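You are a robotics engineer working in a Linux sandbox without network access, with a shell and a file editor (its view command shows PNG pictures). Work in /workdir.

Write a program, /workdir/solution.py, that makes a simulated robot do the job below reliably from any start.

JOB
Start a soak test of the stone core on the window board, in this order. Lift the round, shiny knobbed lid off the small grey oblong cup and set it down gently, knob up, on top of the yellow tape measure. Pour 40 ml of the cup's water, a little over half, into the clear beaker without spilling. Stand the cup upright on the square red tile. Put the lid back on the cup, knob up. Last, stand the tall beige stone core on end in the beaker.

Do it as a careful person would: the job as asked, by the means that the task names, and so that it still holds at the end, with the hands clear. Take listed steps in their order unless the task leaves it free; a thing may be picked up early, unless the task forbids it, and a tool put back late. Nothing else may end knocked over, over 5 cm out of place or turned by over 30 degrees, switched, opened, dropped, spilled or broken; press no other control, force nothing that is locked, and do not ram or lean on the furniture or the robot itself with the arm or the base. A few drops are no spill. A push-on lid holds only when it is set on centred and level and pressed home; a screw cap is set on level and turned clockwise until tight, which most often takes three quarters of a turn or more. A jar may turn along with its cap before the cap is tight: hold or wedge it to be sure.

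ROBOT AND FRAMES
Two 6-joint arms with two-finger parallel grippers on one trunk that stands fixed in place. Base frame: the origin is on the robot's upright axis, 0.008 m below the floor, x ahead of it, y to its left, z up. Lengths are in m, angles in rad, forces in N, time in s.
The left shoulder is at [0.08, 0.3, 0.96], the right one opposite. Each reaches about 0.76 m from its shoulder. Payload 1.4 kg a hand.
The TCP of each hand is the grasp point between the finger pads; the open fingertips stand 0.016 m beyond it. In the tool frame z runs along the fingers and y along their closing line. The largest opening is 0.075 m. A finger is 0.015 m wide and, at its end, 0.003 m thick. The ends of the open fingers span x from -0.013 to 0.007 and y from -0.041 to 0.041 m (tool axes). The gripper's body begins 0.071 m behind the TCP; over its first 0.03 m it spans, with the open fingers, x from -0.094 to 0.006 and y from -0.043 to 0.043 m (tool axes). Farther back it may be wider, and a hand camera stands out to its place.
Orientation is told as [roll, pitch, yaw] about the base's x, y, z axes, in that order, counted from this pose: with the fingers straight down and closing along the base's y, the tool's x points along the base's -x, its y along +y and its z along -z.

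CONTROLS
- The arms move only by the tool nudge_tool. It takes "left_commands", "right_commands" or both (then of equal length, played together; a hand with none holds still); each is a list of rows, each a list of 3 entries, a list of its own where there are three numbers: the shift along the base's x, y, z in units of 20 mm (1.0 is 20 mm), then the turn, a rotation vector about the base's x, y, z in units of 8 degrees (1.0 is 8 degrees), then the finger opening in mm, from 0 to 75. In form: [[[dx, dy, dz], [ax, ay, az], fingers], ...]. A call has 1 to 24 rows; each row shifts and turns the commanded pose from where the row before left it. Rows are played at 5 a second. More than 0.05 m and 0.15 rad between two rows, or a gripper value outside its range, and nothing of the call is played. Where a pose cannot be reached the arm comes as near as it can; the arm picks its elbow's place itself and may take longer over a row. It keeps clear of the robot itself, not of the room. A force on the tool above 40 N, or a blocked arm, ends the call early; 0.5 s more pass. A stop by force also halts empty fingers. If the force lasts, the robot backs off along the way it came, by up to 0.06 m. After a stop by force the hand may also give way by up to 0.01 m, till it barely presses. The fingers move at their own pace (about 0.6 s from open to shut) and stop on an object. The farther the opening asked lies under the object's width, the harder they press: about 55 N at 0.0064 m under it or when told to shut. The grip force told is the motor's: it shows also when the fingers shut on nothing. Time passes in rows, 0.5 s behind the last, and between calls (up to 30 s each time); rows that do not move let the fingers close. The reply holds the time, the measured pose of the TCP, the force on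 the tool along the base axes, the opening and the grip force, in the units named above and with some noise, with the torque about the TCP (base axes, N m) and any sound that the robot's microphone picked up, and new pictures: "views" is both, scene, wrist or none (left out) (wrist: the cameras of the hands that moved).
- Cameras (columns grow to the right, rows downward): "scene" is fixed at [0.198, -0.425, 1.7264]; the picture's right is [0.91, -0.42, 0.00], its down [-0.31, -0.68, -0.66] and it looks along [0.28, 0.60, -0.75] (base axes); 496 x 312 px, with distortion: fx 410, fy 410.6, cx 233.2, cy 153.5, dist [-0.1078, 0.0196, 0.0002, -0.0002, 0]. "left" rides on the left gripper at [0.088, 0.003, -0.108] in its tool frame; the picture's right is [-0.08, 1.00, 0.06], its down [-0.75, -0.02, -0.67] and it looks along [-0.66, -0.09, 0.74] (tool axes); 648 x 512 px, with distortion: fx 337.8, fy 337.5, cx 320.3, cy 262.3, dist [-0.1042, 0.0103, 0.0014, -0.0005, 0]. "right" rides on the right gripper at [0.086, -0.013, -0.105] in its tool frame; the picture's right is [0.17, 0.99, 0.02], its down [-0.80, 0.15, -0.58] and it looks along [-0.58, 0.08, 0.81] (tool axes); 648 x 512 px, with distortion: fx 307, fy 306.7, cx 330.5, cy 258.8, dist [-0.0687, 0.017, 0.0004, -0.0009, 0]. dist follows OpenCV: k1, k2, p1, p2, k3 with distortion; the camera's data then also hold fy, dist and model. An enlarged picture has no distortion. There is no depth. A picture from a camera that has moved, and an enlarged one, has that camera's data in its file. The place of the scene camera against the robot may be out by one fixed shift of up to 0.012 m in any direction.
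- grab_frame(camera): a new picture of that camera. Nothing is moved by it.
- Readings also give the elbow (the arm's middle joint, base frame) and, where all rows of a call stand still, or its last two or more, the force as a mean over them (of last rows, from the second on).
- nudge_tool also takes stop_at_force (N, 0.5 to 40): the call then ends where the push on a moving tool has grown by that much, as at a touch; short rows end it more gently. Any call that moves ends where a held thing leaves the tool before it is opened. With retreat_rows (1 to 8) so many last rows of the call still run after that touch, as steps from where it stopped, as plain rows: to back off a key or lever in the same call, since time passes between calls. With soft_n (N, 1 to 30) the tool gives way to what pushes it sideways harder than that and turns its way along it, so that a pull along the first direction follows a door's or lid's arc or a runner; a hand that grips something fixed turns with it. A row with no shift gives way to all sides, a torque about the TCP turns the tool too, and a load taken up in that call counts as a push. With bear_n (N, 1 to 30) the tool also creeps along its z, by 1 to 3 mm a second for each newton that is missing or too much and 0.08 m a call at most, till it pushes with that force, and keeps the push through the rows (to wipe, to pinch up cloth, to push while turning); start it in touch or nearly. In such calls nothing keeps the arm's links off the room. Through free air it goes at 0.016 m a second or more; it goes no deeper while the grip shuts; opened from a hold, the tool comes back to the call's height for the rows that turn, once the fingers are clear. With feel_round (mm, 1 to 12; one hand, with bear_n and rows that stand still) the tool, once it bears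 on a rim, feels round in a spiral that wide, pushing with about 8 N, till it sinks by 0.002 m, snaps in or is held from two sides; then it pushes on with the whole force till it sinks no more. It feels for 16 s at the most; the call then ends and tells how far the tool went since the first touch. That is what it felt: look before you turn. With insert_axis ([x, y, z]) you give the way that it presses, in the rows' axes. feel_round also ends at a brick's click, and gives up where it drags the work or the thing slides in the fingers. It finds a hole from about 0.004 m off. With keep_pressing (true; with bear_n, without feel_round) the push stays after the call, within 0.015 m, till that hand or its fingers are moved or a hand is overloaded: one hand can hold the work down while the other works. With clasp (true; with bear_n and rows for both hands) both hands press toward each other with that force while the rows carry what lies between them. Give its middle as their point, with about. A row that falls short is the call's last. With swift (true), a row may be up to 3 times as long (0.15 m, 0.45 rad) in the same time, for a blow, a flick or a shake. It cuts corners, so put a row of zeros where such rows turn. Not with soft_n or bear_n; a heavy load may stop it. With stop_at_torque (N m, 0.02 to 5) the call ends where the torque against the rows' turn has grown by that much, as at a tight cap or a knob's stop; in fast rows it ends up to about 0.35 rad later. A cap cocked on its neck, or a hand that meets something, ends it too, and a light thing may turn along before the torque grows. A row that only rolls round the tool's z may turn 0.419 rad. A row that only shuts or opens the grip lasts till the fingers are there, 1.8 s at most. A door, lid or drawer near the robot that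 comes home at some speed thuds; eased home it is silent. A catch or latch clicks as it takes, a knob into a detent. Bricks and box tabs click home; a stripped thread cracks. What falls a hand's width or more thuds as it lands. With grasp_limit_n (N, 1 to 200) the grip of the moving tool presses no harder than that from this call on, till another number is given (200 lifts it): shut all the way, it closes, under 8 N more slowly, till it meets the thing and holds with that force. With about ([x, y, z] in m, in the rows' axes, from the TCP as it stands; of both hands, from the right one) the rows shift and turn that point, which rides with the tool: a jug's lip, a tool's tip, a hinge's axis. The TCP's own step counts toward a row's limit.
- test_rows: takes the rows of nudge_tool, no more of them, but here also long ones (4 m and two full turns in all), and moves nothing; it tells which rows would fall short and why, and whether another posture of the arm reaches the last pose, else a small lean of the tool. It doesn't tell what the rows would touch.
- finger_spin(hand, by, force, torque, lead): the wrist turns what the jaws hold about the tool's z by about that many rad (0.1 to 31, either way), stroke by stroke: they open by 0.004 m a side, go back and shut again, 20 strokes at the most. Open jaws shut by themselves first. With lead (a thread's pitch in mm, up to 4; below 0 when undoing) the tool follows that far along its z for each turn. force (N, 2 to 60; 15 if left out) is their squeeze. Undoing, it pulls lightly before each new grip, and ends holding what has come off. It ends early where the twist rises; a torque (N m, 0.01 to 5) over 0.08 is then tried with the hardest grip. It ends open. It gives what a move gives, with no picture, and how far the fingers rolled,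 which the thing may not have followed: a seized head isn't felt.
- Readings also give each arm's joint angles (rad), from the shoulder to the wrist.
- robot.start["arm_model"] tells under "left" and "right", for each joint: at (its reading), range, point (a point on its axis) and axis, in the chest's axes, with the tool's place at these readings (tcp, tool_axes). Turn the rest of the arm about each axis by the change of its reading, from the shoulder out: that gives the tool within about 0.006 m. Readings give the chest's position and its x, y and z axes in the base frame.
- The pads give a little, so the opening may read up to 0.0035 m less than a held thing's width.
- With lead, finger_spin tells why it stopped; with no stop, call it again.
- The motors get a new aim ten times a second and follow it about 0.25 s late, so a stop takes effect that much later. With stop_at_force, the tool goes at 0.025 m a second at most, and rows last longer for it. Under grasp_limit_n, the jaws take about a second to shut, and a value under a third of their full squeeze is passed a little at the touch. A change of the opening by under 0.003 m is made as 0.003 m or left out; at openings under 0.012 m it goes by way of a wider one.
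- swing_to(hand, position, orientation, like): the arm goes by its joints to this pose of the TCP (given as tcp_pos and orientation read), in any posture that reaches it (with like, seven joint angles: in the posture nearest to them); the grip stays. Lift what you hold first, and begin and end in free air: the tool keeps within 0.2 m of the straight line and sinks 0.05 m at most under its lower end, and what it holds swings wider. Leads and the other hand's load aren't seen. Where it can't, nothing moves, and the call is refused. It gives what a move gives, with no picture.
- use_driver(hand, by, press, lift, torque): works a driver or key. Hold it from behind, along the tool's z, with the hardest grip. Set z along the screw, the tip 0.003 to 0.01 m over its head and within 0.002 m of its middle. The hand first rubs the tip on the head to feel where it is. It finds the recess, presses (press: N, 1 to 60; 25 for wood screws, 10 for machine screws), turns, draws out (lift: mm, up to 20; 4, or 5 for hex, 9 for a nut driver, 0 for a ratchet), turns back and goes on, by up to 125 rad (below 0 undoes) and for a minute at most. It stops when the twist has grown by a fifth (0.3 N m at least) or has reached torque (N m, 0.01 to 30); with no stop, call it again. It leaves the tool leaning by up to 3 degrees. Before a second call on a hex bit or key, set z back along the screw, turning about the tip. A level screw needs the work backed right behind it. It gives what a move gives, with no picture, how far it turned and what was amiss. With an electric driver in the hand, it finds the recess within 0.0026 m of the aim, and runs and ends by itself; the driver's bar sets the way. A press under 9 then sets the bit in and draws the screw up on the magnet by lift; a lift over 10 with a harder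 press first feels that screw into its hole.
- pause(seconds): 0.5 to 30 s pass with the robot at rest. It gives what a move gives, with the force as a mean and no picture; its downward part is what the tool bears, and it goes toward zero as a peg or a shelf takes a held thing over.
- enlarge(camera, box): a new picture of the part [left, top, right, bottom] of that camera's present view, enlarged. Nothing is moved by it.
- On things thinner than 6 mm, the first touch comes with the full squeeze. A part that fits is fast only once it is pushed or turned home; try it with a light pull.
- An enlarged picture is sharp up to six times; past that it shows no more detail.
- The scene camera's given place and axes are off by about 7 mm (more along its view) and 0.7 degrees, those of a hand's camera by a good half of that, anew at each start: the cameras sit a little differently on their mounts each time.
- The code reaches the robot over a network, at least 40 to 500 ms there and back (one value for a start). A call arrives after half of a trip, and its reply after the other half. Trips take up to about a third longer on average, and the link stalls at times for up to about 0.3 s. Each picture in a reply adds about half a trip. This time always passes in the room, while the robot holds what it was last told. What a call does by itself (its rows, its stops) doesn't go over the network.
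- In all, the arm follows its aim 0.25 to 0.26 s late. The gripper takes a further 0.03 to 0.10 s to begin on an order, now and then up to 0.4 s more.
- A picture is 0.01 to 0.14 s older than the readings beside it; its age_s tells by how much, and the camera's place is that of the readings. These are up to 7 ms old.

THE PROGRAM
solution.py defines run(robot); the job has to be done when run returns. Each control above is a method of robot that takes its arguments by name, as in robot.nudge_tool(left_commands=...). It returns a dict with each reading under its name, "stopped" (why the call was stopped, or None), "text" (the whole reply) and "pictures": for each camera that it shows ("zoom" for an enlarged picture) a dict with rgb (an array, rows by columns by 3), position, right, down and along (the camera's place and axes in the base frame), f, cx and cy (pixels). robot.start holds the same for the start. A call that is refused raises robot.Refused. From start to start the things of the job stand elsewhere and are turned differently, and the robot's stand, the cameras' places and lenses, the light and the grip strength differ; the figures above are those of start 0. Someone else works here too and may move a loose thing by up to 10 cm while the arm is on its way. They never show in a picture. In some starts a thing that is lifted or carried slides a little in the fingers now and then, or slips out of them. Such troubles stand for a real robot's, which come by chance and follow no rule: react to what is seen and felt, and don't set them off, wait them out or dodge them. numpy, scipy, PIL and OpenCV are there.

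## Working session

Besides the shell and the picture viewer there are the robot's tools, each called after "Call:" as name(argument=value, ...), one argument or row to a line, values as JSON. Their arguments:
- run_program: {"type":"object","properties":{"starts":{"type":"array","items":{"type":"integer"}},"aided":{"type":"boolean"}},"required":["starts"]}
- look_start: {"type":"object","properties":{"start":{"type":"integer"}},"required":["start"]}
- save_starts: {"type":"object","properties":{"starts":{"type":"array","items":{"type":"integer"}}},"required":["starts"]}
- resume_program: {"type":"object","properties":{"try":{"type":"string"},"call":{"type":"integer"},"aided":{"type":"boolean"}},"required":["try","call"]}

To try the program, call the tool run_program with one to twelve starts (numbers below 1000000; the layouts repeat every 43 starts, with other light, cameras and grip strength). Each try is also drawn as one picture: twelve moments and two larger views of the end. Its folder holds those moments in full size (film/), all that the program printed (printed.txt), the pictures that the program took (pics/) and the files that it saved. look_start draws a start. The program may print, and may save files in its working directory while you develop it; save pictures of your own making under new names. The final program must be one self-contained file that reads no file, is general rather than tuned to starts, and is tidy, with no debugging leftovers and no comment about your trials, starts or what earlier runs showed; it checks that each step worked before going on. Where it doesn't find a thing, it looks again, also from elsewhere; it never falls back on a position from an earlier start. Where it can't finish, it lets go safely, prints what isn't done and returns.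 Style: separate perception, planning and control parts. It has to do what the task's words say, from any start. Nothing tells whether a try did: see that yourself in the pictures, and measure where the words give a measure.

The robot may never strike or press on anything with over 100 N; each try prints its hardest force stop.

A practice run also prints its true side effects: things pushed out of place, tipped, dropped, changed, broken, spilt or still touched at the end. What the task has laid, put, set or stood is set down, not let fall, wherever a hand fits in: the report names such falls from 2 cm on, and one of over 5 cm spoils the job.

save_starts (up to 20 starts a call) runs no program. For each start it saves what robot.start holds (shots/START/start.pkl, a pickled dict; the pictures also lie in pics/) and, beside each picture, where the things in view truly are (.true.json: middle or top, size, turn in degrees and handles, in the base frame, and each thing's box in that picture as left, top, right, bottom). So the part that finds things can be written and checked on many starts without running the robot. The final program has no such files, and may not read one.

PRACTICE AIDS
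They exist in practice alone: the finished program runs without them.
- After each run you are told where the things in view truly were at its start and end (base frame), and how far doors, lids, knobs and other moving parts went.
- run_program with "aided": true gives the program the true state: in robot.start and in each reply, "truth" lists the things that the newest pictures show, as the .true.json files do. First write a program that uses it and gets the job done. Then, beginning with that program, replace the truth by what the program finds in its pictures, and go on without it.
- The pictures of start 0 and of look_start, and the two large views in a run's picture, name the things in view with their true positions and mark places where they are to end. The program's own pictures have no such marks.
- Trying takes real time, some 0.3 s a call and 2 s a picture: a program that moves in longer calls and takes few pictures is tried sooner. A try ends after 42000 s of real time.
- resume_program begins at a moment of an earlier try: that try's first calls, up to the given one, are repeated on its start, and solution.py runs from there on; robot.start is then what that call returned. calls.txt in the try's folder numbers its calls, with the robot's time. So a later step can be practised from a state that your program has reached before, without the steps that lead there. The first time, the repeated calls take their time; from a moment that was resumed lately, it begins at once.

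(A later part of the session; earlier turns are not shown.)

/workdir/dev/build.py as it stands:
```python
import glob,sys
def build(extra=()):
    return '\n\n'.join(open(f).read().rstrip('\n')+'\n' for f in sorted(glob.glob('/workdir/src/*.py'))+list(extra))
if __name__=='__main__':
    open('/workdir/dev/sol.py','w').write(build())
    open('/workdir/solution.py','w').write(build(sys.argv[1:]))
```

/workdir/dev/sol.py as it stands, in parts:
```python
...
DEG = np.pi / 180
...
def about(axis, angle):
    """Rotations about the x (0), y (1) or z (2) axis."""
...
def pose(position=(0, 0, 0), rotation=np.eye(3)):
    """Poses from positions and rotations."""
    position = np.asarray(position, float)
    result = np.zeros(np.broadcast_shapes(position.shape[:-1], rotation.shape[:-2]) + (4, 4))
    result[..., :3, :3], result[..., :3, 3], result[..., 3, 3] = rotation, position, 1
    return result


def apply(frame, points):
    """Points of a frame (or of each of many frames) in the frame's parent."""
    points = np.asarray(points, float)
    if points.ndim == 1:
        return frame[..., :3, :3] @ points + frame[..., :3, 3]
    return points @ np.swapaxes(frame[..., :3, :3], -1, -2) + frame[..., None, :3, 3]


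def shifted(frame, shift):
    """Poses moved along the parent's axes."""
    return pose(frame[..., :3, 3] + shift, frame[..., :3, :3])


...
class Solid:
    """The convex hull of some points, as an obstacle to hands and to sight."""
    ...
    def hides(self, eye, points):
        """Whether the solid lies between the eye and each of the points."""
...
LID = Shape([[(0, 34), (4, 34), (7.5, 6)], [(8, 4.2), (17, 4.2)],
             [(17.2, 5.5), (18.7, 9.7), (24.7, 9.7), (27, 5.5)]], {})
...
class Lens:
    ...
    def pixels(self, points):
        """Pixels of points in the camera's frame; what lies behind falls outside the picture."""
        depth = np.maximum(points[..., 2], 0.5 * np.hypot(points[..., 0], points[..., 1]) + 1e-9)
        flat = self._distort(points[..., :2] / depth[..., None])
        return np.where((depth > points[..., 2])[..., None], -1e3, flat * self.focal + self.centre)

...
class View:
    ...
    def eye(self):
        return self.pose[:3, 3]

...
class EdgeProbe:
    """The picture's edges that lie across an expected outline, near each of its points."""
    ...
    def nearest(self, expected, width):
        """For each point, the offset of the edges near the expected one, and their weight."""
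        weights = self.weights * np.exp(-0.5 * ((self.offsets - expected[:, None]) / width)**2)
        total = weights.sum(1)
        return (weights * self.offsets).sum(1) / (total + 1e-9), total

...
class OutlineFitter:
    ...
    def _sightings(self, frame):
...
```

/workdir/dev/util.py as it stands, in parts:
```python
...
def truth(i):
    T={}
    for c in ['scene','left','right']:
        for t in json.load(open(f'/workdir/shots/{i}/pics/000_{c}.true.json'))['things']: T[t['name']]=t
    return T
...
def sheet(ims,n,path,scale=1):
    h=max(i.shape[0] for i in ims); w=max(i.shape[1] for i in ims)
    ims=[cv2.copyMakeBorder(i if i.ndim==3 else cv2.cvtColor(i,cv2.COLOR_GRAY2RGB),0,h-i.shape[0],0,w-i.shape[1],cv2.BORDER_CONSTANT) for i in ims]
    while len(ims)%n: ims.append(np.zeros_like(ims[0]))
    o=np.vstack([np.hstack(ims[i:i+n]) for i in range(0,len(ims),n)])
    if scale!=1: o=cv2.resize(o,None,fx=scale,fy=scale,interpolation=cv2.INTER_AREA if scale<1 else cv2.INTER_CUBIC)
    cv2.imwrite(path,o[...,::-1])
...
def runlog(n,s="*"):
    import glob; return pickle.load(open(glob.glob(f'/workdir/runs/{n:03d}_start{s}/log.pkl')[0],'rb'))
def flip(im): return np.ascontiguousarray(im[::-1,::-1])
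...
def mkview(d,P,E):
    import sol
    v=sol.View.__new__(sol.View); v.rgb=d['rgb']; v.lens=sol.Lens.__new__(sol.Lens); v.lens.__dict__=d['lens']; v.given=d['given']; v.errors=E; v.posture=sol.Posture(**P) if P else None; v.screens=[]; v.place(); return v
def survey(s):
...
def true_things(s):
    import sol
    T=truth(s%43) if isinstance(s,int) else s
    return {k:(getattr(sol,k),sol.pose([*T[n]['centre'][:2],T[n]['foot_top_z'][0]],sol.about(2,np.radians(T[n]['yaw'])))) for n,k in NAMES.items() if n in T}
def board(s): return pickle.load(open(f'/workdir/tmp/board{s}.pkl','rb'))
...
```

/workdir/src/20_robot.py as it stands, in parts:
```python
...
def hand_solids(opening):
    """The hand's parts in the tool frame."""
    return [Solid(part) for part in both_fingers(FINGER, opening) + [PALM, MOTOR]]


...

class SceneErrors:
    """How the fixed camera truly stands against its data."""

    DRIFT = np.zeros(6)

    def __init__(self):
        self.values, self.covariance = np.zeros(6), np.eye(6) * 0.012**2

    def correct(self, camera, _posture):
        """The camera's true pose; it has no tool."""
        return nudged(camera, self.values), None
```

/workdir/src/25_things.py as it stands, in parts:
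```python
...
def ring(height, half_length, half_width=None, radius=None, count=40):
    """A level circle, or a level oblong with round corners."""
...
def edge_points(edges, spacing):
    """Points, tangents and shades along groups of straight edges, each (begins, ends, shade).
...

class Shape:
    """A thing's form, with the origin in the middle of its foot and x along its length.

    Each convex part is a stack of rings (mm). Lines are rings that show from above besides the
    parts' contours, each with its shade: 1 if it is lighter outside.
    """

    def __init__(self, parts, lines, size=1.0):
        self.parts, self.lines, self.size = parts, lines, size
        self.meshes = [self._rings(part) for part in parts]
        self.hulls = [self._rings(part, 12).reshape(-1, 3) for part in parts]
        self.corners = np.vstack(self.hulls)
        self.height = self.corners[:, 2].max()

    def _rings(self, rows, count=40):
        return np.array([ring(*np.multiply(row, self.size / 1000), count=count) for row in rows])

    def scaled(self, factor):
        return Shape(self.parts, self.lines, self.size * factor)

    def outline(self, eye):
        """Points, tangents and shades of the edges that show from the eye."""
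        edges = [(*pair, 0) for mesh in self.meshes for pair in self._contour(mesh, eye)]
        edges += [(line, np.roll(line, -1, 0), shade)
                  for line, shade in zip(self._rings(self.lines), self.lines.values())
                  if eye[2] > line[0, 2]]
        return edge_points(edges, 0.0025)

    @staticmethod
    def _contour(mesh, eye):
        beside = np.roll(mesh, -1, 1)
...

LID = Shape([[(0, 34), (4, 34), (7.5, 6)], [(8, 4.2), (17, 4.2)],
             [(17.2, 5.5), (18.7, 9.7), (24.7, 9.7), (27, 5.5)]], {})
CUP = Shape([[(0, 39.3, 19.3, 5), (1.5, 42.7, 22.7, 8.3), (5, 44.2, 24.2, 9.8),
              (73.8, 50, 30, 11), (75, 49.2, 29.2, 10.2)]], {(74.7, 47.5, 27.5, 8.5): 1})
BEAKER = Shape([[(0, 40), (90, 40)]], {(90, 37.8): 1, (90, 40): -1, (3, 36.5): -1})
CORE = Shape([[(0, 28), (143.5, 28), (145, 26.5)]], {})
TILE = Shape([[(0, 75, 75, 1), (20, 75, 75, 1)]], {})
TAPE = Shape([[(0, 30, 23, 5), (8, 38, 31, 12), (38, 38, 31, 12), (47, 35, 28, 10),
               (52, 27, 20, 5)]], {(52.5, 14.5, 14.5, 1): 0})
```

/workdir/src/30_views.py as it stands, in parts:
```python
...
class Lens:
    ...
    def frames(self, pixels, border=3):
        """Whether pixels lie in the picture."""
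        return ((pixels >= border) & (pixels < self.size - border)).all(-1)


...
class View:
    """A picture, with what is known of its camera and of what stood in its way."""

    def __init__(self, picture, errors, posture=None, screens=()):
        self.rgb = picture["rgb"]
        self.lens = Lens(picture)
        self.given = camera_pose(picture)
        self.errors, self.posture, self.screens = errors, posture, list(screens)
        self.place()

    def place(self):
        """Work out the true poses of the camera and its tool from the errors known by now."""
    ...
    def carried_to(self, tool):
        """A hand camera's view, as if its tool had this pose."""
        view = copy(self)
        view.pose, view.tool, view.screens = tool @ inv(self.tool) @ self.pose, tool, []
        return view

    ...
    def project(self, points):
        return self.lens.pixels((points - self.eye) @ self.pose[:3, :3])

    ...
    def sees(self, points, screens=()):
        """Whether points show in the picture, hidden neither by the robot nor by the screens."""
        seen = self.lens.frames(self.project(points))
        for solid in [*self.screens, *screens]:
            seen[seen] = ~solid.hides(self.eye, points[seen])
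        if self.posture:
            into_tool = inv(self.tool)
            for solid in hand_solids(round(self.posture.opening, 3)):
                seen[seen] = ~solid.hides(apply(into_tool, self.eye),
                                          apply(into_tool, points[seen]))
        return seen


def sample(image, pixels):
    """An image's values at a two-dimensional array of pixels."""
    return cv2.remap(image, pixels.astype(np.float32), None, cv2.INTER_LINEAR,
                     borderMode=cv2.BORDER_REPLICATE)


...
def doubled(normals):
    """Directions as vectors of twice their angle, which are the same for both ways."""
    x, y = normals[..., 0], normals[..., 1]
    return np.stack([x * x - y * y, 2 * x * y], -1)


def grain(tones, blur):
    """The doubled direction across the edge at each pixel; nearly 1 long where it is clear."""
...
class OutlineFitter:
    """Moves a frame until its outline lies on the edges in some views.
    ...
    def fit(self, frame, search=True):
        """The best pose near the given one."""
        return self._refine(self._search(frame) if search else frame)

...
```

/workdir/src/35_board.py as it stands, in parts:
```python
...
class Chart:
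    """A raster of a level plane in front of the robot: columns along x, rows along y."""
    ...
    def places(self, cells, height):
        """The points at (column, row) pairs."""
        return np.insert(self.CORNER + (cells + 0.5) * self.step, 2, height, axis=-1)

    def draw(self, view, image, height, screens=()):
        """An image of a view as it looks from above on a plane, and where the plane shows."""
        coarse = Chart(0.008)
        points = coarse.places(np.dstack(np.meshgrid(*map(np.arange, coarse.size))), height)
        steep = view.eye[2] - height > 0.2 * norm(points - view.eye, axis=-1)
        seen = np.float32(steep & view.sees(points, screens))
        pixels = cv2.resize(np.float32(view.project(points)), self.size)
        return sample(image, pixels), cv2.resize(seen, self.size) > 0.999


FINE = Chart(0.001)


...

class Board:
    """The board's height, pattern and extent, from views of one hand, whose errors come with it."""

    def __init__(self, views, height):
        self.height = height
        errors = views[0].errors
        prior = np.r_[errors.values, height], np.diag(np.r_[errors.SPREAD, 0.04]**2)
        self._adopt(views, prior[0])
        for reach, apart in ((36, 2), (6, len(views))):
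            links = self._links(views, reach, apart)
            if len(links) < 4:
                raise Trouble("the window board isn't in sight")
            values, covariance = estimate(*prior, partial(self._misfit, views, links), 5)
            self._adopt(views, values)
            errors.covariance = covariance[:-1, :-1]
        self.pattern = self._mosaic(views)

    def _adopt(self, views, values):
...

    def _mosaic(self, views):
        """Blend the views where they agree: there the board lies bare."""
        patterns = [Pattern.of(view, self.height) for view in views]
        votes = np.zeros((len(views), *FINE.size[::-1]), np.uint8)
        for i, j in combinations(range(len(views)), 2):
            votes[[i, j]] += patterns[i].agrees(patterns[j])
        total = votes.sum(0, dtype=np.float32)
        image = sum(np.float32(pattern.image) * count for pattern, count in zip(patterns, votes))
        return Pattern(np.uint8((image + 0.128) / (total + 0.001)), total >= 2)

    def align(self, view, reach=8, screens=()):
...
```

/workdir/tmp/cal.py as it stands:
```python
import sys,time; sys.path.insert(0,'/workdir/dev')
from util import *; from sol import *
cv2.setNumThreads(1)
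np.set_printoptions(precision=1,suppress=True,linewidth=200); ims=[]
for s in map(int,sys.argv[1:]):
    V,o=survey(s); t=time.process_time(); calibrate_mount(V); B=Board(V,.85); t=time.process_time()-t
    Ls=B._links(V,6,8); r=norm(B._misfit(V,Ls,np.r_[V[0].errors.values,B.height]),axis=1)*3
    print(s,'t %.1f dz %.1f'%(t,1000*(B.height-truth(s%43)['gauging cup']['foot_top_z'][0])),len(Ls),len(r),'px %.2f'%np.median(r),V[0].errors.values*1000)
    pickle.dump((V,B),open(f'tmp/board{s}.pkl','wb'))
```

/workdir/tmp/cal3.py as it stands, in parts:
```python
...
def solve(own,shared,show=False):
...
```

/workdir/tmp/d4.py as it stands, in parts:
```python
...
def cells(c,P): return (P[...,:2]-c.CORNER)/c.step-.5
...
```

View /workdir/tmp/a.png

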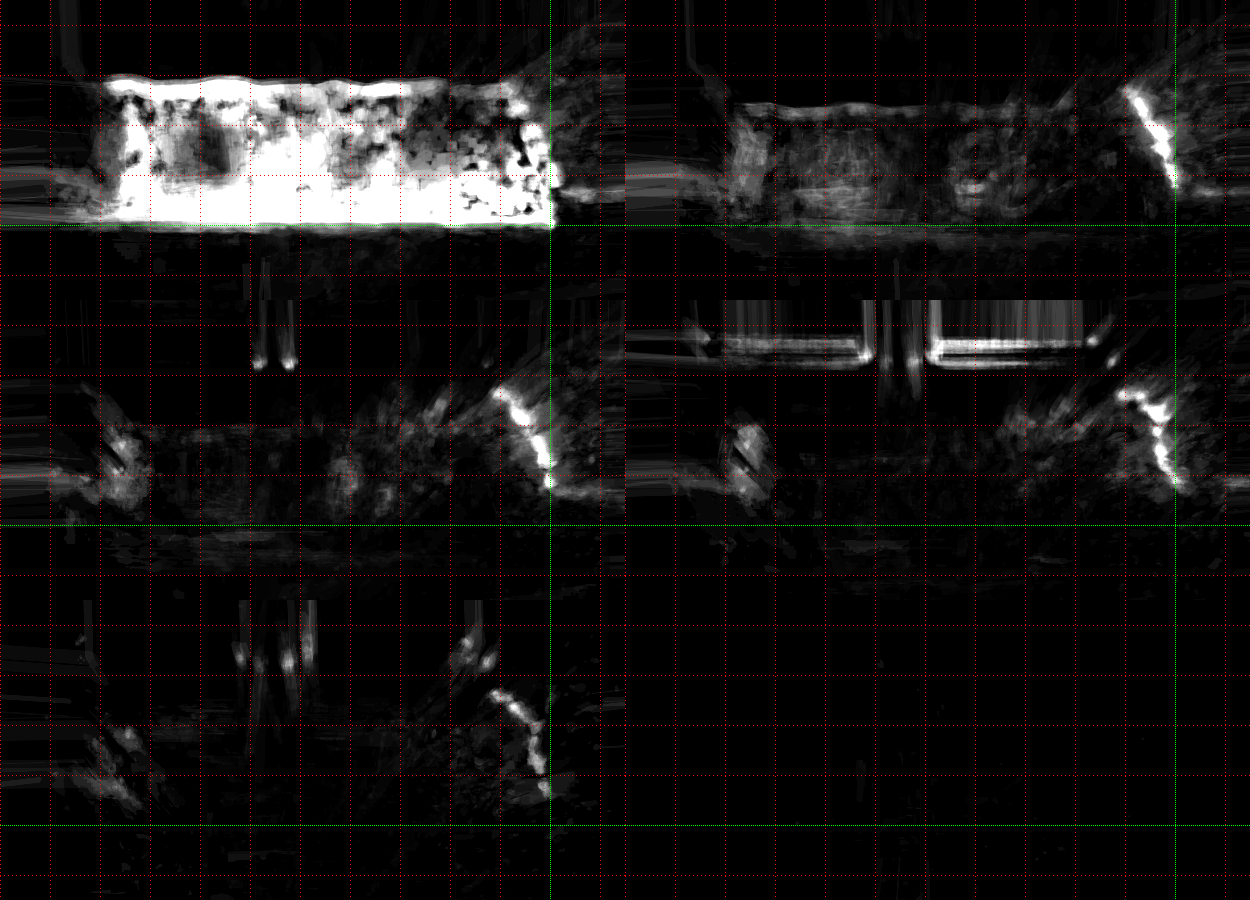

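```bash
cd /workdir
python3 - <<'E'
p='src/20_robot.py'; s=open(p).read()
s=s[:s.index('\n\nclass SceneErrors')]
open(p,'w').write(s)

p='src/30_views.py'; s=open(p).read()
s=s.replace('''    """A picture, with what is known of its camera and of what stood in its way."""

    def __init__(self, picture, errors, posture=None, screens=()):''','''    """A picture from a hand's camera, with what is known of that hand."""

    def __init__(self, picture, errors, posture):''')
s=s.replace("self.errors, self.posture, self.screens = errors, posture, list(screens)","self.errors, self.posture = errors, posture")
s=s.replace('''        """A hand camera's view, as if its tool had this pose."""''','''        """The view, as if its tool had this pose."""''')
s=s.replace("view.pose, view.tool, view.screens = tool @ inv(self.tool) @ self.pose, tool, []","view.pose, view.tool = tool @ inv(self.tool) @ self.pose, tool")
s=s.replace('''        """Whether points show in the picture, hidden neither by the robot nor by the screens."""
        seen = self.lens.frames(self.project(points))
        for solid in [*self.screens, *screens]:
            seen[seen] = ~solid.hides(self.eye, points[seen])
        if self.posture:
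            into_tool = inv(self.tool)
            for solid in hand_solids(round(self.posture.opening, 3)):
                seen[seen] = ~solid.hides(apply(into_tool, self.eye),
                                          apply(into_tool, points[seen]))
        return seen''','''        """Whether points show in the picture, hidden neither by the hand nor by the screens."""
        seen, into_tool = self.lens.frames(self.project(points)), inv(self.tool)
        for solid in screens:
            seen[seen] = ~solid.hides(self.eye, points[seen])
        for solid in hand_solids(round(self.posture.opening, 3)):
            seen[seen] = ~solid.hides(apply(into_tool, self.eye), apply(into_tool, points[seen]))
        return seen''')
open(p,'w').write(s)

p='src/25_things.py'; s=open(p).read()
a=s.index('class Shape:'); b=s.index('    def outline(self, eye)')
s=s[:a]+'''class Shape:
    """A thing's form, with the origin in the middle of its foot and x along its length.

    Each convex part is a stack of rings (mm). Lines are rings that show from above besides the
    parts' contours, each with its shade: 1 if it is lighter outside. Marks are the rings that
    the thing is first spotted by.
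    """

    def __init__(self, parts, lines, marks, size=1.0):
        self.parts, self.lines, self.marks, self.size = parts, lines, marks, size
        self.meshes = [self.rings(part) for part in parts]
        self.hulls = [self.rings(part, 12).reshape(-1, 3) for part in parts]
        self.corners = np.vstack(self.hulls)
        self.height = self.corners[:, 2].max()
        self.round = len(marks[0]) == 2

    def rings(self, rows, count=40):
        return np.array([ring(*np.multiply(row, self.size / 1000), count=count) for row in rows])

    def scaled(self, size):
        return Shape(self.parts, self.lines, self.marks, size)

'''+s[b:].replace('self._rings','self.rings')
s=s[:s.index('LID = Shape')]+'''LID = Shape([[(0, 34), (4, 34), (7.5, 6)], [(8, 4.2), (17, 4.2)],
             [(17.2, 5.5), (18.7, 9.7), (24.7, 9.7), (27, 5.5)]], {}, [(2, 34)])
CUP = Shape([[(0, 39.3, 19.3, 5), (1.5, 42.7, 22.7, 8.3), (5, 44.2, 24.2, 9.8),
              (73.8, 50, 30, 11), (75, 49.2, 29.2, 10.2)]],
            {(74.7, 47.5, 27.5, 8.5): 1}, [(75, 48.7, 28.7, 10)])
BEAKER = Shape([[(0, 40), (90, 40)]],
               {(90, 37.8): 1, (90, 40): -1, (3, 36.5): -1}, [(90, 39), (3, 36.5)])
CORE = Shape([[(0, 28), (143.5, 28), (145, 26.5)]], {}, [(144, 27.5)])
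TILE = Shape([[(0, 75, 75, 1), (20, 75, 75, 1)]], {}, [(20, 75, 75, 1)])
TAPE = Shape([[(0, 30, 23, 5), (8, 38, 31, 12), (38, 38, 31, 12), (47, 35, 28, 10),
               (52, 27, 20, 5)]], {(52.5, 14.5, 14.5, 1): 0}, [(53.5, 15, 15, 1)])
'''
open(p,'w').write(s)

p='src/35_board.py'; s=open(p).read()
s=s.replace('''    def draw(self, view''','''    def cells(self, points):
        """The (column, row) pairs of points."""
        return (points[..., :2] - self.CORNER) / self.step - 0.5

    def plane(self, height):
        """The points of all cells."""
        return self.places(np.dstack(np.meshgrid(*map(np.arange, self.size))), height)

    def draw(self, view''')
s=s.replace('''        coarse = Chart(0.008)
        points = coarse.places(np.dstack(np.meshgrid(*map(np.arange, coarse.size))), height)
''','''        points = Chart(0.008).plane(height)
''')
s=s.replace('''FINE = Chart(0.001)
''','''FINE, COARSE = Chart(0.001), Chart(0.002)


def overhead_grain(views, height):
    """The views' mean grain on a level plane: only edges that lie in it stay sharp."""
    total, count = 0, 0.5
    for view in views:
        tones, seen = COARSE.draw(view, view.tones, height)
        seen = cv2.erode(np.float32(seen), None)[..., None]
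        total, count = total + grain(tones, 0.8) * seen, count + seen
    return total / count
''')
s=s.replace('''        self.pattern = self._mosaic(views)
''','''        self.frame = self._corner(views)
        self.pattern = self._mosaic(views)
''')
s=s.replace('''    def _mosaic(self, views):''','''    def _corner(self, views):
        """A frame at the right end of the board's front edge, with y along that edge."""
        edges = overhead_grain(views, self.height)
        xs, ys = np.arange(0.2, 0.65, 0.002), np.arange(-0.5, 0.5, 0.004)
        lines = np.dstack(np.meshgrid(xs, ys, self.height))

        def strengths(rotation):
            found = sample(edges, COARSE.cells(lines @ rotation.T)) @ doubled(rotation[:, 0])
            return cv2.blur(found, (3, 1))

        rotation = max(about(2, np.arange(-15, 15, 0.3) * DEG),
                       key=lambda each: strengths(each).sum(0).max())
        found = strengths(rotation)
        front = found.sum(0).argmax()
        end = np.cumsum(found[:, front] - 0.6).argmin()
        return pose(rotation @ lines[end, front], rotation)

    def covers(self, points, border=0.0):
        """Whether points lie over the board."""
        x, y, _ = np.moveaxis(apply(inv(self.frame), points), -1, 0)
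        return (x > border) & (x < BOARD_DEPTH - border) & (y > 0.4 * x + border)

    def _mosaic(self, views):''')
s=s.replace("total >= 2)","\n                       (total >= 2) & self.covers(FINE.plane(self.height)))").replace("0.001)), \n","0.001)),\n")
s=s.replace('''class Board:
''','''BOARD_DEPTH = 0.295


class Board:
''')
open(p,'w').write(s)
E
cat > src/40_finding.py <<'E'
# ======================================================================================
# Perception: finding the things
# ======================================================================================

def stencil(mark, yaw):
    """The grain of a turned ring, to lay over the overhead grain."""
    corners = mark @ about(2, yaw).T
    points, tangents, _ = edge_points([(corners, np.roll(corners, -1, 0), 0)], 0.0005)
    half = int(abs(corners[:, :2]).max() / COARSE.step) + 3
    columns, rows = np.round(points[:, :2] / COARSE.step).astype(int).T + half
    directions = doubled(tangents).mean(0) - doubled(tangents)
    image = np.zeros((2 * half + 1, 2 * half + 1, 2), np.float32)
    np.add.at(image, (rows, columns), directions / len(points))
    return cv2.GaussianBlur(image, (0, 0), 0.6)


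def spot(shape, views, foot, area, count):
    """The likeliest poses of an upright shape with its foot at a height, by its marks."""
    yaws = [0] if shape.round else np.arange(0, 180, 7.5) * DEG
    scores = np.zeros((len(yaws), *area.shape), np.float32)
    for mark in shape.rings(shape.marks):
        edges = cv2.split(overhead_grain(views, foot + mark[0, 2]))
        for score, yaw in zip(scores, yaws):
            for image, kernel in zip(edges, cv2.split(stencil(mark, yaw))):
                score += cv2.filter2D(image, -1, kernel, borderType=cv2.BORDER_CONSTANT)
    best = scores.max(0)
    rows, columns = np.nonzero(area & (best == cv2.dilate(best, np.ones((9, 9)))))
    return [pose(COARSE.places(np.array([columns[k], rows[k]]), foot),
                 about(2, yaws[scores[:, rows[k], columns[k]].argmax()]))
            for k in np.argsort(-best[rows, columns])[:count]]
E
python3 dev/build.py dev/ex6.py; sed -i 's/ v.screens=\[\];//' dev/util.py; OMP_NUM_THREADS=1 python3 tmp/cal.py 0 2 6 11 13 19 23 27 29 31 | cut -c1-40
cat > tmp/d5.py <<'E'
import sys,time; sys.path.insert(0,'/workdir/dev')
from util import *; from sol import *
cv2.setNumThreads(1); np.set_printoptions(precision=1,suppress=True,linewidth=200)
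FR=np.diag([.01,.01,.001,0,0,.2])[[0,1,2,5]]
for s in map(int,sys.argv[1:]):
    V,B=board(s); T=true_things(s); area=B.covers(COARSE.plane(0),.02); t0=time.process_time(); out=[]; found={}
    for k in ['TILE','CORE','TAPE','BEAKER','LID','CUP']:
        sh=T[k][0]; scr=[Solid(apply(P,h)) for n,(x,P) in found.items() if n!='BEAKER' for h in x.hulls]
        C=spot(sh,V,B.height+.075*(k=='LID'),area,3); F=[OutlineFitter(sh.outline,V,FR,scr).fit(c,False) for c in C]
        f=max(F,key=lambda f:f.support)
        if k=='TAPE':
            G=[(OutlineFitter(x.outline,V,FR,scr).fit(f.pose@pose(rotation=about(2,a)),False),x) for a in (0,np.pi/2) for x in map(sh.scaled,(.97,1,1.03,1.06,1.09))]
            print('   tape',np.array([g[0].support for g in G])*100,np.array(truth(s)['tape measure']['size'])*1000); f,sh=max(G,key=lambda g:g[0].support)
        found[k]=(sh,f.pose)
        out.append('%s %s %s'%(k,[int(100*f.support) for f in F],(f.pose[:3,3]-T[k][1][:3,3]-[0,0,B.height-T['CUP'][1][2,3]])*1000))
    print(s,'%.1fs'%(time.process_time()-t0),*out); pickle.dump(found,open(f'tmp/found{s}.pkl','wb'))
E
OMP_NUM_THREADS=1 python3 tmp/d5.py 0 2 6 11 13 19 23 27 29 31
```

```text
0 t 4.2 dz -3.2 26 2316 px 0.29 [ -0.1  
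2 t 4.0 dz -1.5 26 1996 px 0.41 [  0.4  
6 t 4.1 dz -3.7 25 1975 px 0.32 [  0.1  
11 t 3.9 dz -0.4 25 2064 px 0.34 [  0.1 
13 t 3.9 dz -1.2 27 2378 px 0.24 [ -0.1 
19 t 4.0 dz 4.2 26 1979 px 0.33 [ -0.2  
23 t 3.9 dz 1.9 25 1928 px 0.32 [  0.1  
27 t 3.8 dz -1.4 25 2160 px 0.33 [  0.4 
29 t 4.0 dz -2.2 25 1868 px 0.44 [ -0.  
31 t 3.9 dz 0.3 25 2063 px 0.47 [  0.2  
   tape [28.4 32.  28.  29.3 28.7 31.4 28.4 32.3 33.4 29.7] [79. 62. 52.]
0 2.1s TILE [75, 36, 33] [12.7 -0.3 -1.4] CORE [55, 24, 29] [10.2 -3.3 -0.3] TAPE [27, 29, 21] [ 68.1 560.1  -1.4] BEAKER [51, 11, 15] [11.4 -1.9 -0.2] LID [56, 36, 26] [10.7 -3.4 -0.2] CUP [69, 26, 12] [ 9.7 -2.1 -0.1]
   tape [33.3 32.  29.1 25.2 24.3 52.8 55.2 43.1 33.8 24.8] [79. 62. 52.]
2 2.3s TILE [74, 41, 41] [ 5.7 -2.2 -1.7] CORE [65, 18, 14] [ 5.4 -3.6 -0.6] TAPE [32, 15, 20] [ 5.1 -3.  -1. ] BEAKER [46, 13, 12] [ 5.4 -2.7 -0.5] LID [55, 19, 24] [ 5.2 -3.6  0.5] CUP [64, 25, 12] [ 4.7 -3.1  0.2]
   tape [31.7 34.8 36.8 34.2 28.8 52.9 50.4 49.3 44.  37.4] [80. 62. 53.]
6 2.2s TILE [70, 46, 41] [15.6  6.1 -1.8] CORE [49, 29, 35] [15.4  2.7 -1.5] TAPE [34, 22, 14] [17.8  2.9  1.1] BEAKER [45, 14, 12] [14.3  4.2 -0.7] LID [56, 18, 34] [15.1  2.4  0.9] CUP [51, 10, 14] [15.8  2.  -1.2]
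   tape [30.5 30.2 29.7 27.2 27.1 19.6 22.  21.7 21.2 21.8] [83. 64. 54.]
11 2.2s TILE [78, 52, 44] [-0.4 -1.2 -1.7] CORE [62, 37, 22] [ 0.8 -3.7 -1.3] TAPE [28, 29, 19] [-13.1  16.3   9.2] BEAKER [53, 17, 16] [-2.5 -2.3  0.1] LID [56, 21, 30] [ 1.3 -4.1 -0.6] CUP [60, 27, 16] [-1.3 -2.2 -0.9]
   tape [29.4 26.  24.4 24.3 23.8 58.3 45.6 37.4 35.1 31.7] [79. 61. 52.]
13 2.3s TILE [78, 43, 46] [ 5.2  1.7 -2.3] CORE [58, 21, 21] [ 3.5 -2.2 -0.8] TAPE [25, 19, 21] [ 4.  -0.1  1.1] BEAKER [50, 14, 15] [ 4.1 -1.  -0.5] LID [56, 16, 32] [ 4.  -1.5  0.1] CUP [60, 15, 12] [ 2.3 -0.8  0.1]
   tape [32.6 32.5 27.5 25.7 25.6 53.6 53.7 48.4 37.  31.9] [80. 62. 53.]
19 2.2s TILE [71, 25, 27] [ -8.6 -10.6  -2.7] CORE [61, 22, 17] [-15.1 -12.9  -1.5] TAPE [32, 20, 21] [-14.7  -8.9  -0. ] BEAKER [51, 16, 12] [-13.8 -11.6  -1.2] LID [49, 27, 13] [-16.1 -11.4  -0. ] CUP [59, 14, 14] [-16.4 -10.2  -0.4]
   tape [30.  29.3 29.7 28.7 30.5 62.2 64.1 58.  49.  31.8] [82. 63. 54.]
23 2.4s TILE [80, 46, 43] [-3.3  7.7 -1.7] CORE [64, 35, 19] [-1.3  4.1 -1.8] TAPE [28, 22, 25] [-1.3  5.  -0.2] BEAKER [54, 16, 14] [-3.5  6.  -0.6] LID [58, 23, 22] [-2.7  4.6 -0.1] CUP [67, 16, 20] [-3.3  5.4 -0.3]
   tape [51.9 56.7 55.3 47.2 40.4 36.5 36.  34.  32.9 26.3] [84. 65. 55.]
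27 2.2s TILE [66, 33, 29] [-5.9 -0.4 -1.2] CORE [60, 30, 19] [-4.1 -4.6 -1.2] TAPE [56, 22, 21] [-6.7 -1.8  3.7] BEAKER [48, 12, 20] [-5.7 -2.2 -0.8] LID [51, 15, 20] [-4.5 -3.4 -0.4] CUP [56, 16, 25] [-5.  -2.5 -0.6]
   tape [50.6 53.2 52.3 48.2 44.1 31.1 30.8 31.6 31.2 25.8] [82. 64. 54.]
29 2.2s TILE [67, 38, 31] [10.2 -4.5 -2.5] CORE [68, 24, 32] [ 8.5 -8.4 -0.8] TAPE [53, 14, 12] [ 2.4 -4.7  4.6] BEAKER [40, 6, 13] [ 6.  -6.4 -0.4] LID [49, 16, 23] [ 5.2 -8.4  0.4] CUP [42, 11, 13] [ 3.9 -7.1  0.6]
   tape [28.5 28.  26.  24.3 26.3 59.8 53.1 45.2 39.  36.7] [81. 63. 54.]
31 2.2s TILE [63, 48, 31] [-4.6  5.5 -3. ] CORE [60, 23, 22] [0.1 4.6 0.7] TAPE [27, 18, 20] [-1.8  6.3  3.2] BEAKER [44, 13, 17] [-4.8  5.1  0.2] LID [53, 13, 26] [-0.3  4.4 -0.1] CUP [56, 13, 9] [-0.2  4.3 -1. ]
```

```bash
cd /workdir && cat > tmp/tune.py <<'E'
import sys,time; sys.path.insert(0,'/workdir/dev')
from util import *; from sol import *
cv2.setNumThreads(1); np.set_printoptions(precision=1,suppress=True,linewidth=200)
SS=[0,2,6,11,13,19,23,27,29,31]; D={s:(*board(s),pickle.load(open(f'tmp/found{s}.pkl','rb'))) for s in SS}
FR=np.diag([.01,.01,.001,0,0,.2])[[0,1,5]]
M={'TAPE':(lambda p:Shape([[(0,p[0],p[1],p[2]),(p[3],p[4],p[5],p[6]),(p[7],p[8],p[9],p[10]),(p[11],p[8],p[9],p[10]),(p[12],p[13],p[14],p[15]),(p[16],p[17],p[18],5)]],{(p[19],p[20],p[21],1):0},TAPE.marks),[28,21,5, 4,35,28,10, 12,37,30,12, 38, 47,34,27,10, 51,26,19, 52,14.3,14.3]),
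 'TILE':(lambda p:Shape([[(0,p[0],p[0],p[1]),(p[2],p[0],p[0],p[1]),(p[3],p[4],p[4],p[1])]],{},TILE.marks),[75,2,17,20,73.5]),
 'CORE':(lambda p:Shape([[(0,p[0]),(p[1],p[2]),(p[3],p[2]),(p[4],p[5])]],{},CORE.marks),[26.5,2,28,142.5,145,26.5]),
 'BEAKER':(lambda p:Shape([[(0,p[0]),(p[1],p[2])]],{(p[1],p[3]):1,(p[4],p[2]):-1,(p[5],p[6]):-1},BEAKER.marks),[40,90,40,37.8,89.9,3,36.5]),
 'LID':(lambda p:Shape([[(p[0],p[1]),(p[2],p[3]),(7.5,6)],[(8,p[4]),(17,p[4])],[(p[5],5.5),(p[6],p[7]),(p[8],p[7]),(p[9],5.5)]],{},LID.marks),[0,34,4,34,4.2,17,19,9.7,24.7,27])}
for k in sys.argv[1:]:
    mk,p=M[k]; p=np.array(p,float); S={}
    for s,(V,B,F) in D.items():
        T=true_things(s); P=F[k][1].copy(); size=1
        if k=='TAPE': P=shifted(T[k][1],np.mean([F[n][1][:3,3]-T[n][1][:3,3] for n in ('CUP','BEAKER')],0)); size=np.mean(np.array(truth(s)['tape measure']['size'])/[.079,.0613,.052])
        P[2,3]=B.height+.075*(k=='LID'); S[s]=[P,size,[Solid(apply(Q,h)) for n,(x,Q) in F.items() if n not in('BEAKER','TAPE',k) and k!='LID' for h in x.hulls]]
    def refit(p):
        for s,x in S.items(): x[0]=OutlineFitter(mk(p).scaled(x[1]).outline,D[s][0],FR,x[2]).fit(x[0],False).pose
    def score(p):
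        o=[]
        for s,(P,size,scr) in S.items():
            for v,ol,_ in OutlineFitter(mk(p).scaled(size).outline,D[s][0],FR,scr)._sightings(P): o.append(np.minimum(EdgeProbe(v,ol,3).nearest(np.zeros(len(ol[0])),.8)[1],1))
        return np.concatenate(o).mean()
    for st in (1,.6,.4,.3):
        refit(p); best=score(p); b0=best
        for i in range(len(p)):
            for d in (st,-st):
                ok=False
                for _ in range(3):
                    q=p.copy(); q[i]+=d; x=score(q)
                    if x>best+.0007: best,p,ok=x,q,True
                    else: break
                if ok: break
        print(k,'%.3f->%.3f'%(b0,best),p,flush=True)
E
(OMP_NUM_THREADS=1 python3 tmp/tune.py TAPE TILE > tmp/o1 &  OMP_NUM_THREADS=1 python3 tmp/tune.py CORE BEAKER LID > tmp/o2; wait); cat tmp/o1 tmp/o2
```

```text
TAPE 0.486->0.533 [28.  21.   5.   4.  34.  29.   9.  12.  37.  30.  14.  37.  47.  34.  26.  11.  51.  27.  19.  53.  13.3 14.3]
TAPE 0.550->0.579 [28.  21.   5.   4.6 34.  29.   9.  12.  37.  29.4 14.  37.6 47.  34.6 26.  11.6 51.  27.  19.  53.  13.9 13.7]
TAPE 0.584->0.588 [28.  21.   5.   4.6 34.  29.   9.4 12.  37.4 29.4 14.4 37.6 47.  34.6 26.  11.6 51.  27.  19.  53.  13.5 13.7]
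TAPE 0.588->0.591 [28.  21.   5.   4.6 34.  29.3  9.1 12.  37.4 29.4 14.4 37.6 47.  34.6 26.  11.6 51.  27.  19.  53.  13.5 13.7]
TILE 0.736->0.760 [75.   3.  17.  19.  73.5]
TILE 0.768->0.768 [75.   3.  17.  19.  73.5]
TILE 0.768->0.768 [75.   3.  17.  19.  73.5]
TILE 0.768->0.768 [75.   3.  17.  19.  73.5]
CORE 0.632->0.639 [ 26.5   3.   28.  142.5 145.   25.5]
CORE 0.642->0.642 [ 27.1   3.   28.  142.5 145.   25.5]
CORE 0.642->0.654 [ 27.1   3.   27.6 142.5 145.   25.1]
CORE 0.656->0.657 [ 27.1   2.7  27.6 142.5 145.   25.1]
BEAKER 0.407->0.504 [38.  90.  41.  37.8 89.9  2.  34.5]
BEAKER 0.515->0.542 [37.4 89.4 41.  37.2 89.9  2.6 35.1]
BEAKER 0.543->0.545 [37.4 89.4 41.  37.2 89.5  2.6 35.1]
BEAKER 0.545->0.546 [37.4 89.4 41.  37.5 89.5  2.6 35.1]
LID 0.488->0.527 [ 2.  34.   3.  34.   2.2 18.  19.   8.7 24.7 27. ]
LID 0.537->0.553 [ 2.6 34.   3.6 34.   2.2 18.  18.4  8.7 24.7 26.4]
LID 0.554->0.562 [ 3.  34.   3.6 34.   2.2 18.  18.8  9.1 24.7 26.4]
LID 0.563->0.567 [ 3.  34.   3.6 34.   2.2 18.  19.1  9.1 25.  26.4]
```

```bash
cd /workdir && python3 - <<'E'
p='src/25_things.py'; s=open(p).read()
s=s[:s.index('LID = Shape')]+'''LID = Shape([[(0, 26), (3, 34), (3.6, 34), (7.5, 6)], [(8, 3.5), (17, 3.5)],
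             [(17.6, 5.5), (19, 9.3), (25, 9.3), (26.6, 5.5)]], {}, [(3.3, 34)])
CUP = Shape([[(0, 39.3, 19.3, 5), (1.5, 42.7, 22.7, 8.3), (5, 44.2, 24.2, 9.8),
              (73.8, 50, 30, 11), (75, 49.2, 29.2, 10.2)]],
            {(74.7, 47.5, 27.5, 8.5): 1}, [(75, 48.7, 28.7, 10)])
BEAKER = Shape([[(0, 37.4), (89.5, 41)]],
               {(89.5, 37.5): 1, (89.5, 41): -1, (2.6, 35.1): -1}, [(89.5, 39.2), (2.6, 35.1)])
CORE = Shape([[(0, 27), (2.7, 27.7), (142.5, 27.7), (145, 25.2)]], {}, [(143, 27.3)])
TILE = Shape([[(0, 75, 75, 3), (17, 75, 75, 3), (19.5, 73, 73, 3)]], {}, [(18, 74.5, 74.5, 3)])
TAPE = Shape([[(0, 28, 21, 5), (4.6, 34, 28, 10), (12, 37.4, 29.4, 14.4),
               (37.6, 37.4, 29.4, 14.4), (47, 34.6, 26, 11.6), (52, 25, 17, 5)]],
             {(53, 13.6, 13.6, 1): 0}, [(54, 14, 14, 1), (44, 37, 29, 13)])
'''
open(p,'w').write(s)
E
python3 dev/build.py dev/ex6.py; sed -i 's/for a in (0,np.pi\/2) for x in map(sh.scaled,(.97,1,1.03,1.06,1.09))/for a in (0,) for x in map(sh.scaled,(.98,1,1.02,1.04,1.06,1.08))/; s/sh=T\[k\]\[0\];/sh=T[k][0].scaled(1.03 if k=="TAPE" else 1);/' tmp/d5.py;  OMP_NUM_THREADS=1 python3 tmp/d5.py 0 2 6 11 13 19 23 27 29 31
```

```text
   tape [60.2 63.  62.4 59.  54.7 47.8] [79. 62. 52.]
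0 2.6s TILE [82, 39, 38] [11.4 -0.5  1.1] CORE [57, 24, 23] [ 9.6 -2.5  0.6] TAPE [60, 15, 27] [10.4 -1.2  0. ] BEAKER [60, 13, 13] [11.  -2.   0.5] LID [60, 29, 25] [ 9.9 -2.   0.1] CUP [67, 25, 12] [ 9.8 -2.1 -0.1]
   tape [53.1 61.  63.2 61.1 55.  49.4] [79. 62. 52.]
2 2.7s TILE [82, 44, 42] [ 4.9 -2.8  1.1] CORE [70, 20, 18] [ 4.3 -3.   0.5] TAPE [63, 13, 29] [ 4.7 -2.8 -0.8] BEAKER [56, 14, 13] [ 5.6 -2.8 -0. ] LID [63, 18, 22] [ 4.8 -3.1  0.7] CUP [64, 25, 12] [ 4.7 -3.1  0.2]
   tape [50.9 54.3 58.4 60.3 60.3 58.1] [80. 62. 53.]
6 2.6s TILE [82, 49, 41] [13.8  5.8  0.5] CORE [51, 26, 33] [15.7  2.6 -0.9] TAPE [59, 19, 25] [13.   4.2 -0.4] BEAKER [53, 15, 12] [13.4  4.4  0.4] LID [60, 18, 31] [13.9  3.6  0.7] CUP [49, 10, 14] [15.7  2.  -1.2]
   tape [52.4 58.8 64.  64.5 60.7 58.3] [83. 64. 54.]
11 2.6s TILE [84, 60, 44] [-2.5 -1.4  0.8] CORE [62, 36, 25] [-1.  -2.7 -0.6] TAPE [64, 28, 22] [-1.  -2.3  0.3] BEAKER [58, 16, 16] [-1.  -2.4  0.1] LID [65, 21, 30] [-1.6 -2.   0.2] CUP [59, 27, 16] [-1.3 -2.2 -0.9]
   tape [61.4 64.2 62.9 55.9 49.4 45.3] [79. 61. 52.]
13 2.8s TILE [87, 48, 45] [3.8 0.7 0.6] CORE [61, 22, 22] [ 2.6 -1.5  0.2] TAPE [58, 27, 14] [ 2.9 -0.2  0.4] BEAKER [59, 15, 12] [ 4.2 -0.9  0.1] LID [63, 26, 16] [ 2.8 -0.9  0.2] CUP [58, 15, 12] [ 2.3 -0.8  0.1]
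   tape [52.6 60.1 63.9 60.9 54.7 47.8] [80. 62. 53.]
19 2.7s TILE [79, 37, 24] [ -9.8 -10.9   0.2] CORE [64, 21, 20] [-15.9 -12.1  -0.6] TAPE [63, 13, 19] [-14.2  -9.1  -0.6] BEAKER [61, 15, 13] [-13.8 -11.5  -0.7] LID [56, 23, 13] [-16.8 -10.    0.3] CUP [58, 13, 14] [-16.4 -10.2  -0.4]
   tape [56.2 59.  64.9 68.6 69.2 65.8] [82. 63. 54.]
23 2.7s TILE [83, 46, 44] [-5.7  6.7  0.9] CORE [66, 35, 21] [-2.7  5.  -0.7] TAPE [67, 23, 23] [-1.3  5.  -3. ] BEAKER [66, 17, 14] [-3.8  6.1  0.1] LID [63, 23, 21] [-3.4  5.3  0.1] CUP [66, 16, 20] [-3.3  5.4 -0.3]
   tape [40.  43.4 50.7 58.8 61.2 59.2] [84. 65. 55.]
27 2.7s TILE [78, 39, 33] [-7.  -0.8  1.1] CORE [60, 33, 18] [-4.7 -3.6 -0.4] TAPE [55, 20, 27] [-6.8 -1.2  0.7] BEAKER [59, 13, 18] [-6.  -1.9 -0. ] LID [64, 27, 17] [-5.2 -2.6  0. ] CUP [55, 16, 25] [-5.  -2.5 -0.6]
   tape [44.9 48.3 52.9 57.1 57.7 55.9] [82. 64. 54.]
29 2.7s TILE [76, 40, 36] [ 8.1 -5.6 -0.3] CORE [71, 23, 30] [ 6.  -7.4  0.2] TAPE [55, 29, 16] [ 2.3 -5.5  1.4] BEAKER [52, 6, 13] [ 5.4 -6.5  0.4] LID [51, 25, 28] [ 3.2 -7.   0.6] CUP [41, 12, 12] [ 3.9 -7.1  0.6]
   tape [53.2 59.8 63.8 61.  54.9 51.8] [81. 63. 54.]
31 2.9s TILE [75, 47, 32] [-5.8  5.4 -0.4] CORE [62, 22, 12] [-0.4  5.4  1.1] TAPE [63, 18, 11] [-2.5  6.4  0.9] BEAKER [66, 10, 13] [-4.4  4.9  0.3] LID [57, 14, 26] [-1.1  5.6  0.2] CUP [55, 13, 9] [-0.2  4.3 -1. ]
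```

```bash
cd /workdir && cat > tmp/d6.py <<'E'
import sys,time; sys.path.insert(0,'/workdir/dev')
from util import *; from sol import *
cv2.setNumThreads(1); np.set_printoptions(precision=2,suppress=True,linewidth=200)
FR=np.diag([.003,.003,.001,0,0,.05])[[0,1,5]]; rng=np.random.default_rng(0); R={}
def stats(v,ol):
    pr=EdgeProbe(v,ol,5); w=np.minimum(pr.nearest(np.zeros(len(ol[0])),1)[1],1); n=pr.normals
    A=(n.T*w)@n; Bm=n.T@n+1e-3*np.eye(2); ev=np.linalg.eigvals(np.linalg.solve(Bm,A)).real.min()
    side=np.mean([np.minimum(pr.nearest(np.full(len(w),d),1)[1],1) for d in (-3.5,3.5)],0)
    # orientation agreement, low threshold
    sp=pr.pixels[:,None]; t=v.tones; al=n[:,::-1]*[1,-1]
    ac=(sample(t,sp+n[:,None])-sample(t,sp-n[:,None]))[:,0]/2; ag=(sample(t,sp+al[:,None])-sample(t,sp-al[:,None]))[:,0]/2
    a2,g2=(ac**2).sum(1),(ag**2).sum(1); o=a2/(a2+9*g2+.015**2)
    ev2=np.linalg.eigvals(np.linalg.solve(Bm,(n.T*o)@n)).real.min()
    sq=np.sqrt(w); ev3=np.linalg.eigvals(np.linalg.solve(Bm,(n.T*(w>.15))@n)).real.min()
    return [w.mean(),ev,(w>.15).mean(),ev3,o.mean(),ev2]
for s in [0,2,6,11,13,19,23,27,29,31]:
    V,B=board(s); F=pickle.load(open(f'tmp/found{s}.pkl','rb'))
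    for k,(sh,P) in F.items():
        scr=[Solid(apply(Q,h)) for n,(x,Q) in F.items() if n not in('BEAKER',k) and k!='LID' for h in x.hulls]
        for i,v in enumerate(V):
            ft=OutlineFitter(sh.outline,[v],FR,scr)
            for j in range(5):
                d=about(2,rng.uniform(0,7))[:,0]*rng.uniform(.015,.08)*(j>0); f=ft.fit(shifted(P,d),False)
                if f.shown<.5: continue
                e=norm(f.pose[:3,3]-P[:3,3])
                if j>0 and e<.008: continue
                for _,ol,_ in ft._sightings(f.pose): R.setdefault((k,j==0),[]).append(stats(v,ol)+[e*1000,f.shown,norm(v.eye-P[:3,3]),s,i])
pickle.dump(R,open('tmp/R.pkl','wb'))
for k in F:
    a,b=np.array(R[k,True]),np.array(R[k,False])
    print(k,len(a),len(b),'err',np.percentile(a[:,6],[50,90,100])); print('  true 0',a[:,:6].min(0),'5%',np.percentile(a[:,:6],5,axis=0),'50',np.median(a[:,:6],0)); print('  fals 100',b[:,:6].max(0),'95',np.percentile(b[:,:6],95,axis=0),'50',np.median(b[:,:6],0))
E
time OMP_NUM_THREADS=1 python3 tmp/d6.py
```

```text
TILE 55 216 err [0.34 0.91 1.07]
  true 0 [0.75 0.69 0.95 0.9  0.78 0.73] 5% [0.77 0.73 0.96 0.95 0.79 0.76] 50 [0.84 0.8  0.99 0.98 0.84 0.81]
  fals 100 [0.68 0.65 0.87 0.85 0.83 0.73] 95 [0.54 0.46 0.71 0.68 0.59 0.53] 50 [0.28 0.15 0.48 0.31 0.35 0.19]
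CORE 44 166 err [0.52 0.96 1.46]
  true 0 [0.6  0.52 0.87 0.77 0.61 0.51] 5% [0.61 0.55 0.89 0.83 0.63 0.52] 50 [0.73 0.62 0.95 0.93 0.74 0.67]
  fals 100 [0.65 0.46 0.88 0.75 0.68 0.58] 95 [0.41 0.28 0.64 0.5  0.47 0.33] 50 [0.16 0.12 0.32 0.23 0.22 0.14]
TAPE 60 228 err [0.38 0.82 3.68]
  true 0 [0.52 0.34 0.73 0.61 0.57 0.4 ] 5% [0.55 0.42 0.78 0.65 0.64 0.5 ] 50 [0.65 0.56 0.88 0.8  0.71 0.62]
  fals 100 [0.41 0.38 0.66 0.54 0.5  0.42] 95 [0.32 0.24 0.57 0.45 0.41 0.33] 50 [0.18 0.14 0.37 0.28 0.26 0.19]
BEAKER 57 225 err [0.28 0.65 1.23]
  true 0 [0.44 0.41 0.73 0.66 0.43 0.4 ] 5% [0.52 0.47 0.8  0.75 0.48 0.44] 50 [0.6  0.56 0.88 0.86 0.62 0.58]
  fals 100 [0.24 0.18 0.49 0.39 0.36 0.31] 95 [0.16 0.13 0.34 0.29 0.28 0.22] 50 [0.1  0.08 0.22 0.16 0.2  0.15]
LID 50 199 err [0.37 0.89 2.32]
  true 0 [0.41 0.38 0.73 0.71 0.42 0.36] 5% [0.49 0.46 0.79 0.72 0.54 0.47] 50 [0.6  0.57 0.87 0.83 0.64 0.58]
  fals 100 [0.36 0.36 0.66 0.63 0.47 0.41] 95 [0.29 0.24 0.56 0.46 0.38 0.29] 50 [0.18 0.12 0.35 0.25 0.24 0.17]
CUP 48 189 err [0.39 1.07 3.13]
  true 0 [0.39 0.33 0.66 0.59 0.49 0.43] 5% [0.43 0.39 0.73 0.67 0.54 0.46] 50 [0.6  0.55 0.87 0.83 0.64 0.6 ]
  fals 100 [0.35 0.27 0.57 0.5  0.43 0.43] 95 [0.26 0.2  0.46 0.38 0.36 0.28] 50 [0.16 0.11 0.33 0.23 0.25 0.17]
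real	0m11.640s
user	0m11.495s
sys	0m0.128s
```

```bash
cd /workdir
cat > tmp/d7.py <<'E'
import sys,time; sys.path.insert(0,'/workdir/dev')
from util import *; from sol import *
ims=[]
for n,idx in ((4,(10,18)),(6,(15,))):
    L=runlog(n); print(n,[(i,list(r.get('pictures',{}))) for i,r in enumerate(L) if r.get('pictures')])
    for i in idx:
        for k,p in L[i]['pictures'].items():
            if k!='scene': ims.append(flip(p['rgb']))
L=runlog(6)
for r in L[:15]:
    if 'left' in r.get('pictures',{}): ims.append(flip(r['pictures']['left']['rgb']))
sheet(ims[:3]+ims[3:][::max(1,(len(ims)-3)//3)][:3],3,'tmp/a.png',.8)
E
python3 tmp/d7.py
```

```text
4 [(0, ['scene', 'right', 'left']), (3, ['right']), (4, ['zoom']), (6, ['left']), (7, ['left']), (8, ['right']), (10, ['left']), (11, ['right']), (12, ['zoom']), (13, ['zoom']), (14, ['left']), (15, ['left']), (17, ['left']), (18, ['zoom']), (19, ['left']), (20, ['left']), (21, ['left']), (22, ['right']), (24, ['left']), (25, ['right']), (27, ['left']), (28, ['right']), (29, ['right']), (30, ['zoom'])]
6 [(0, ['zoom']), (1, ['zoom']), (2, ['zoom']), (4, ['left']), (7, ['zoom']), (8, ['zoom']), (9, ['zoom']), (11, ['right']), (12, ['zoom']), (14, ['left']), (15, ['zoom'])]
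```

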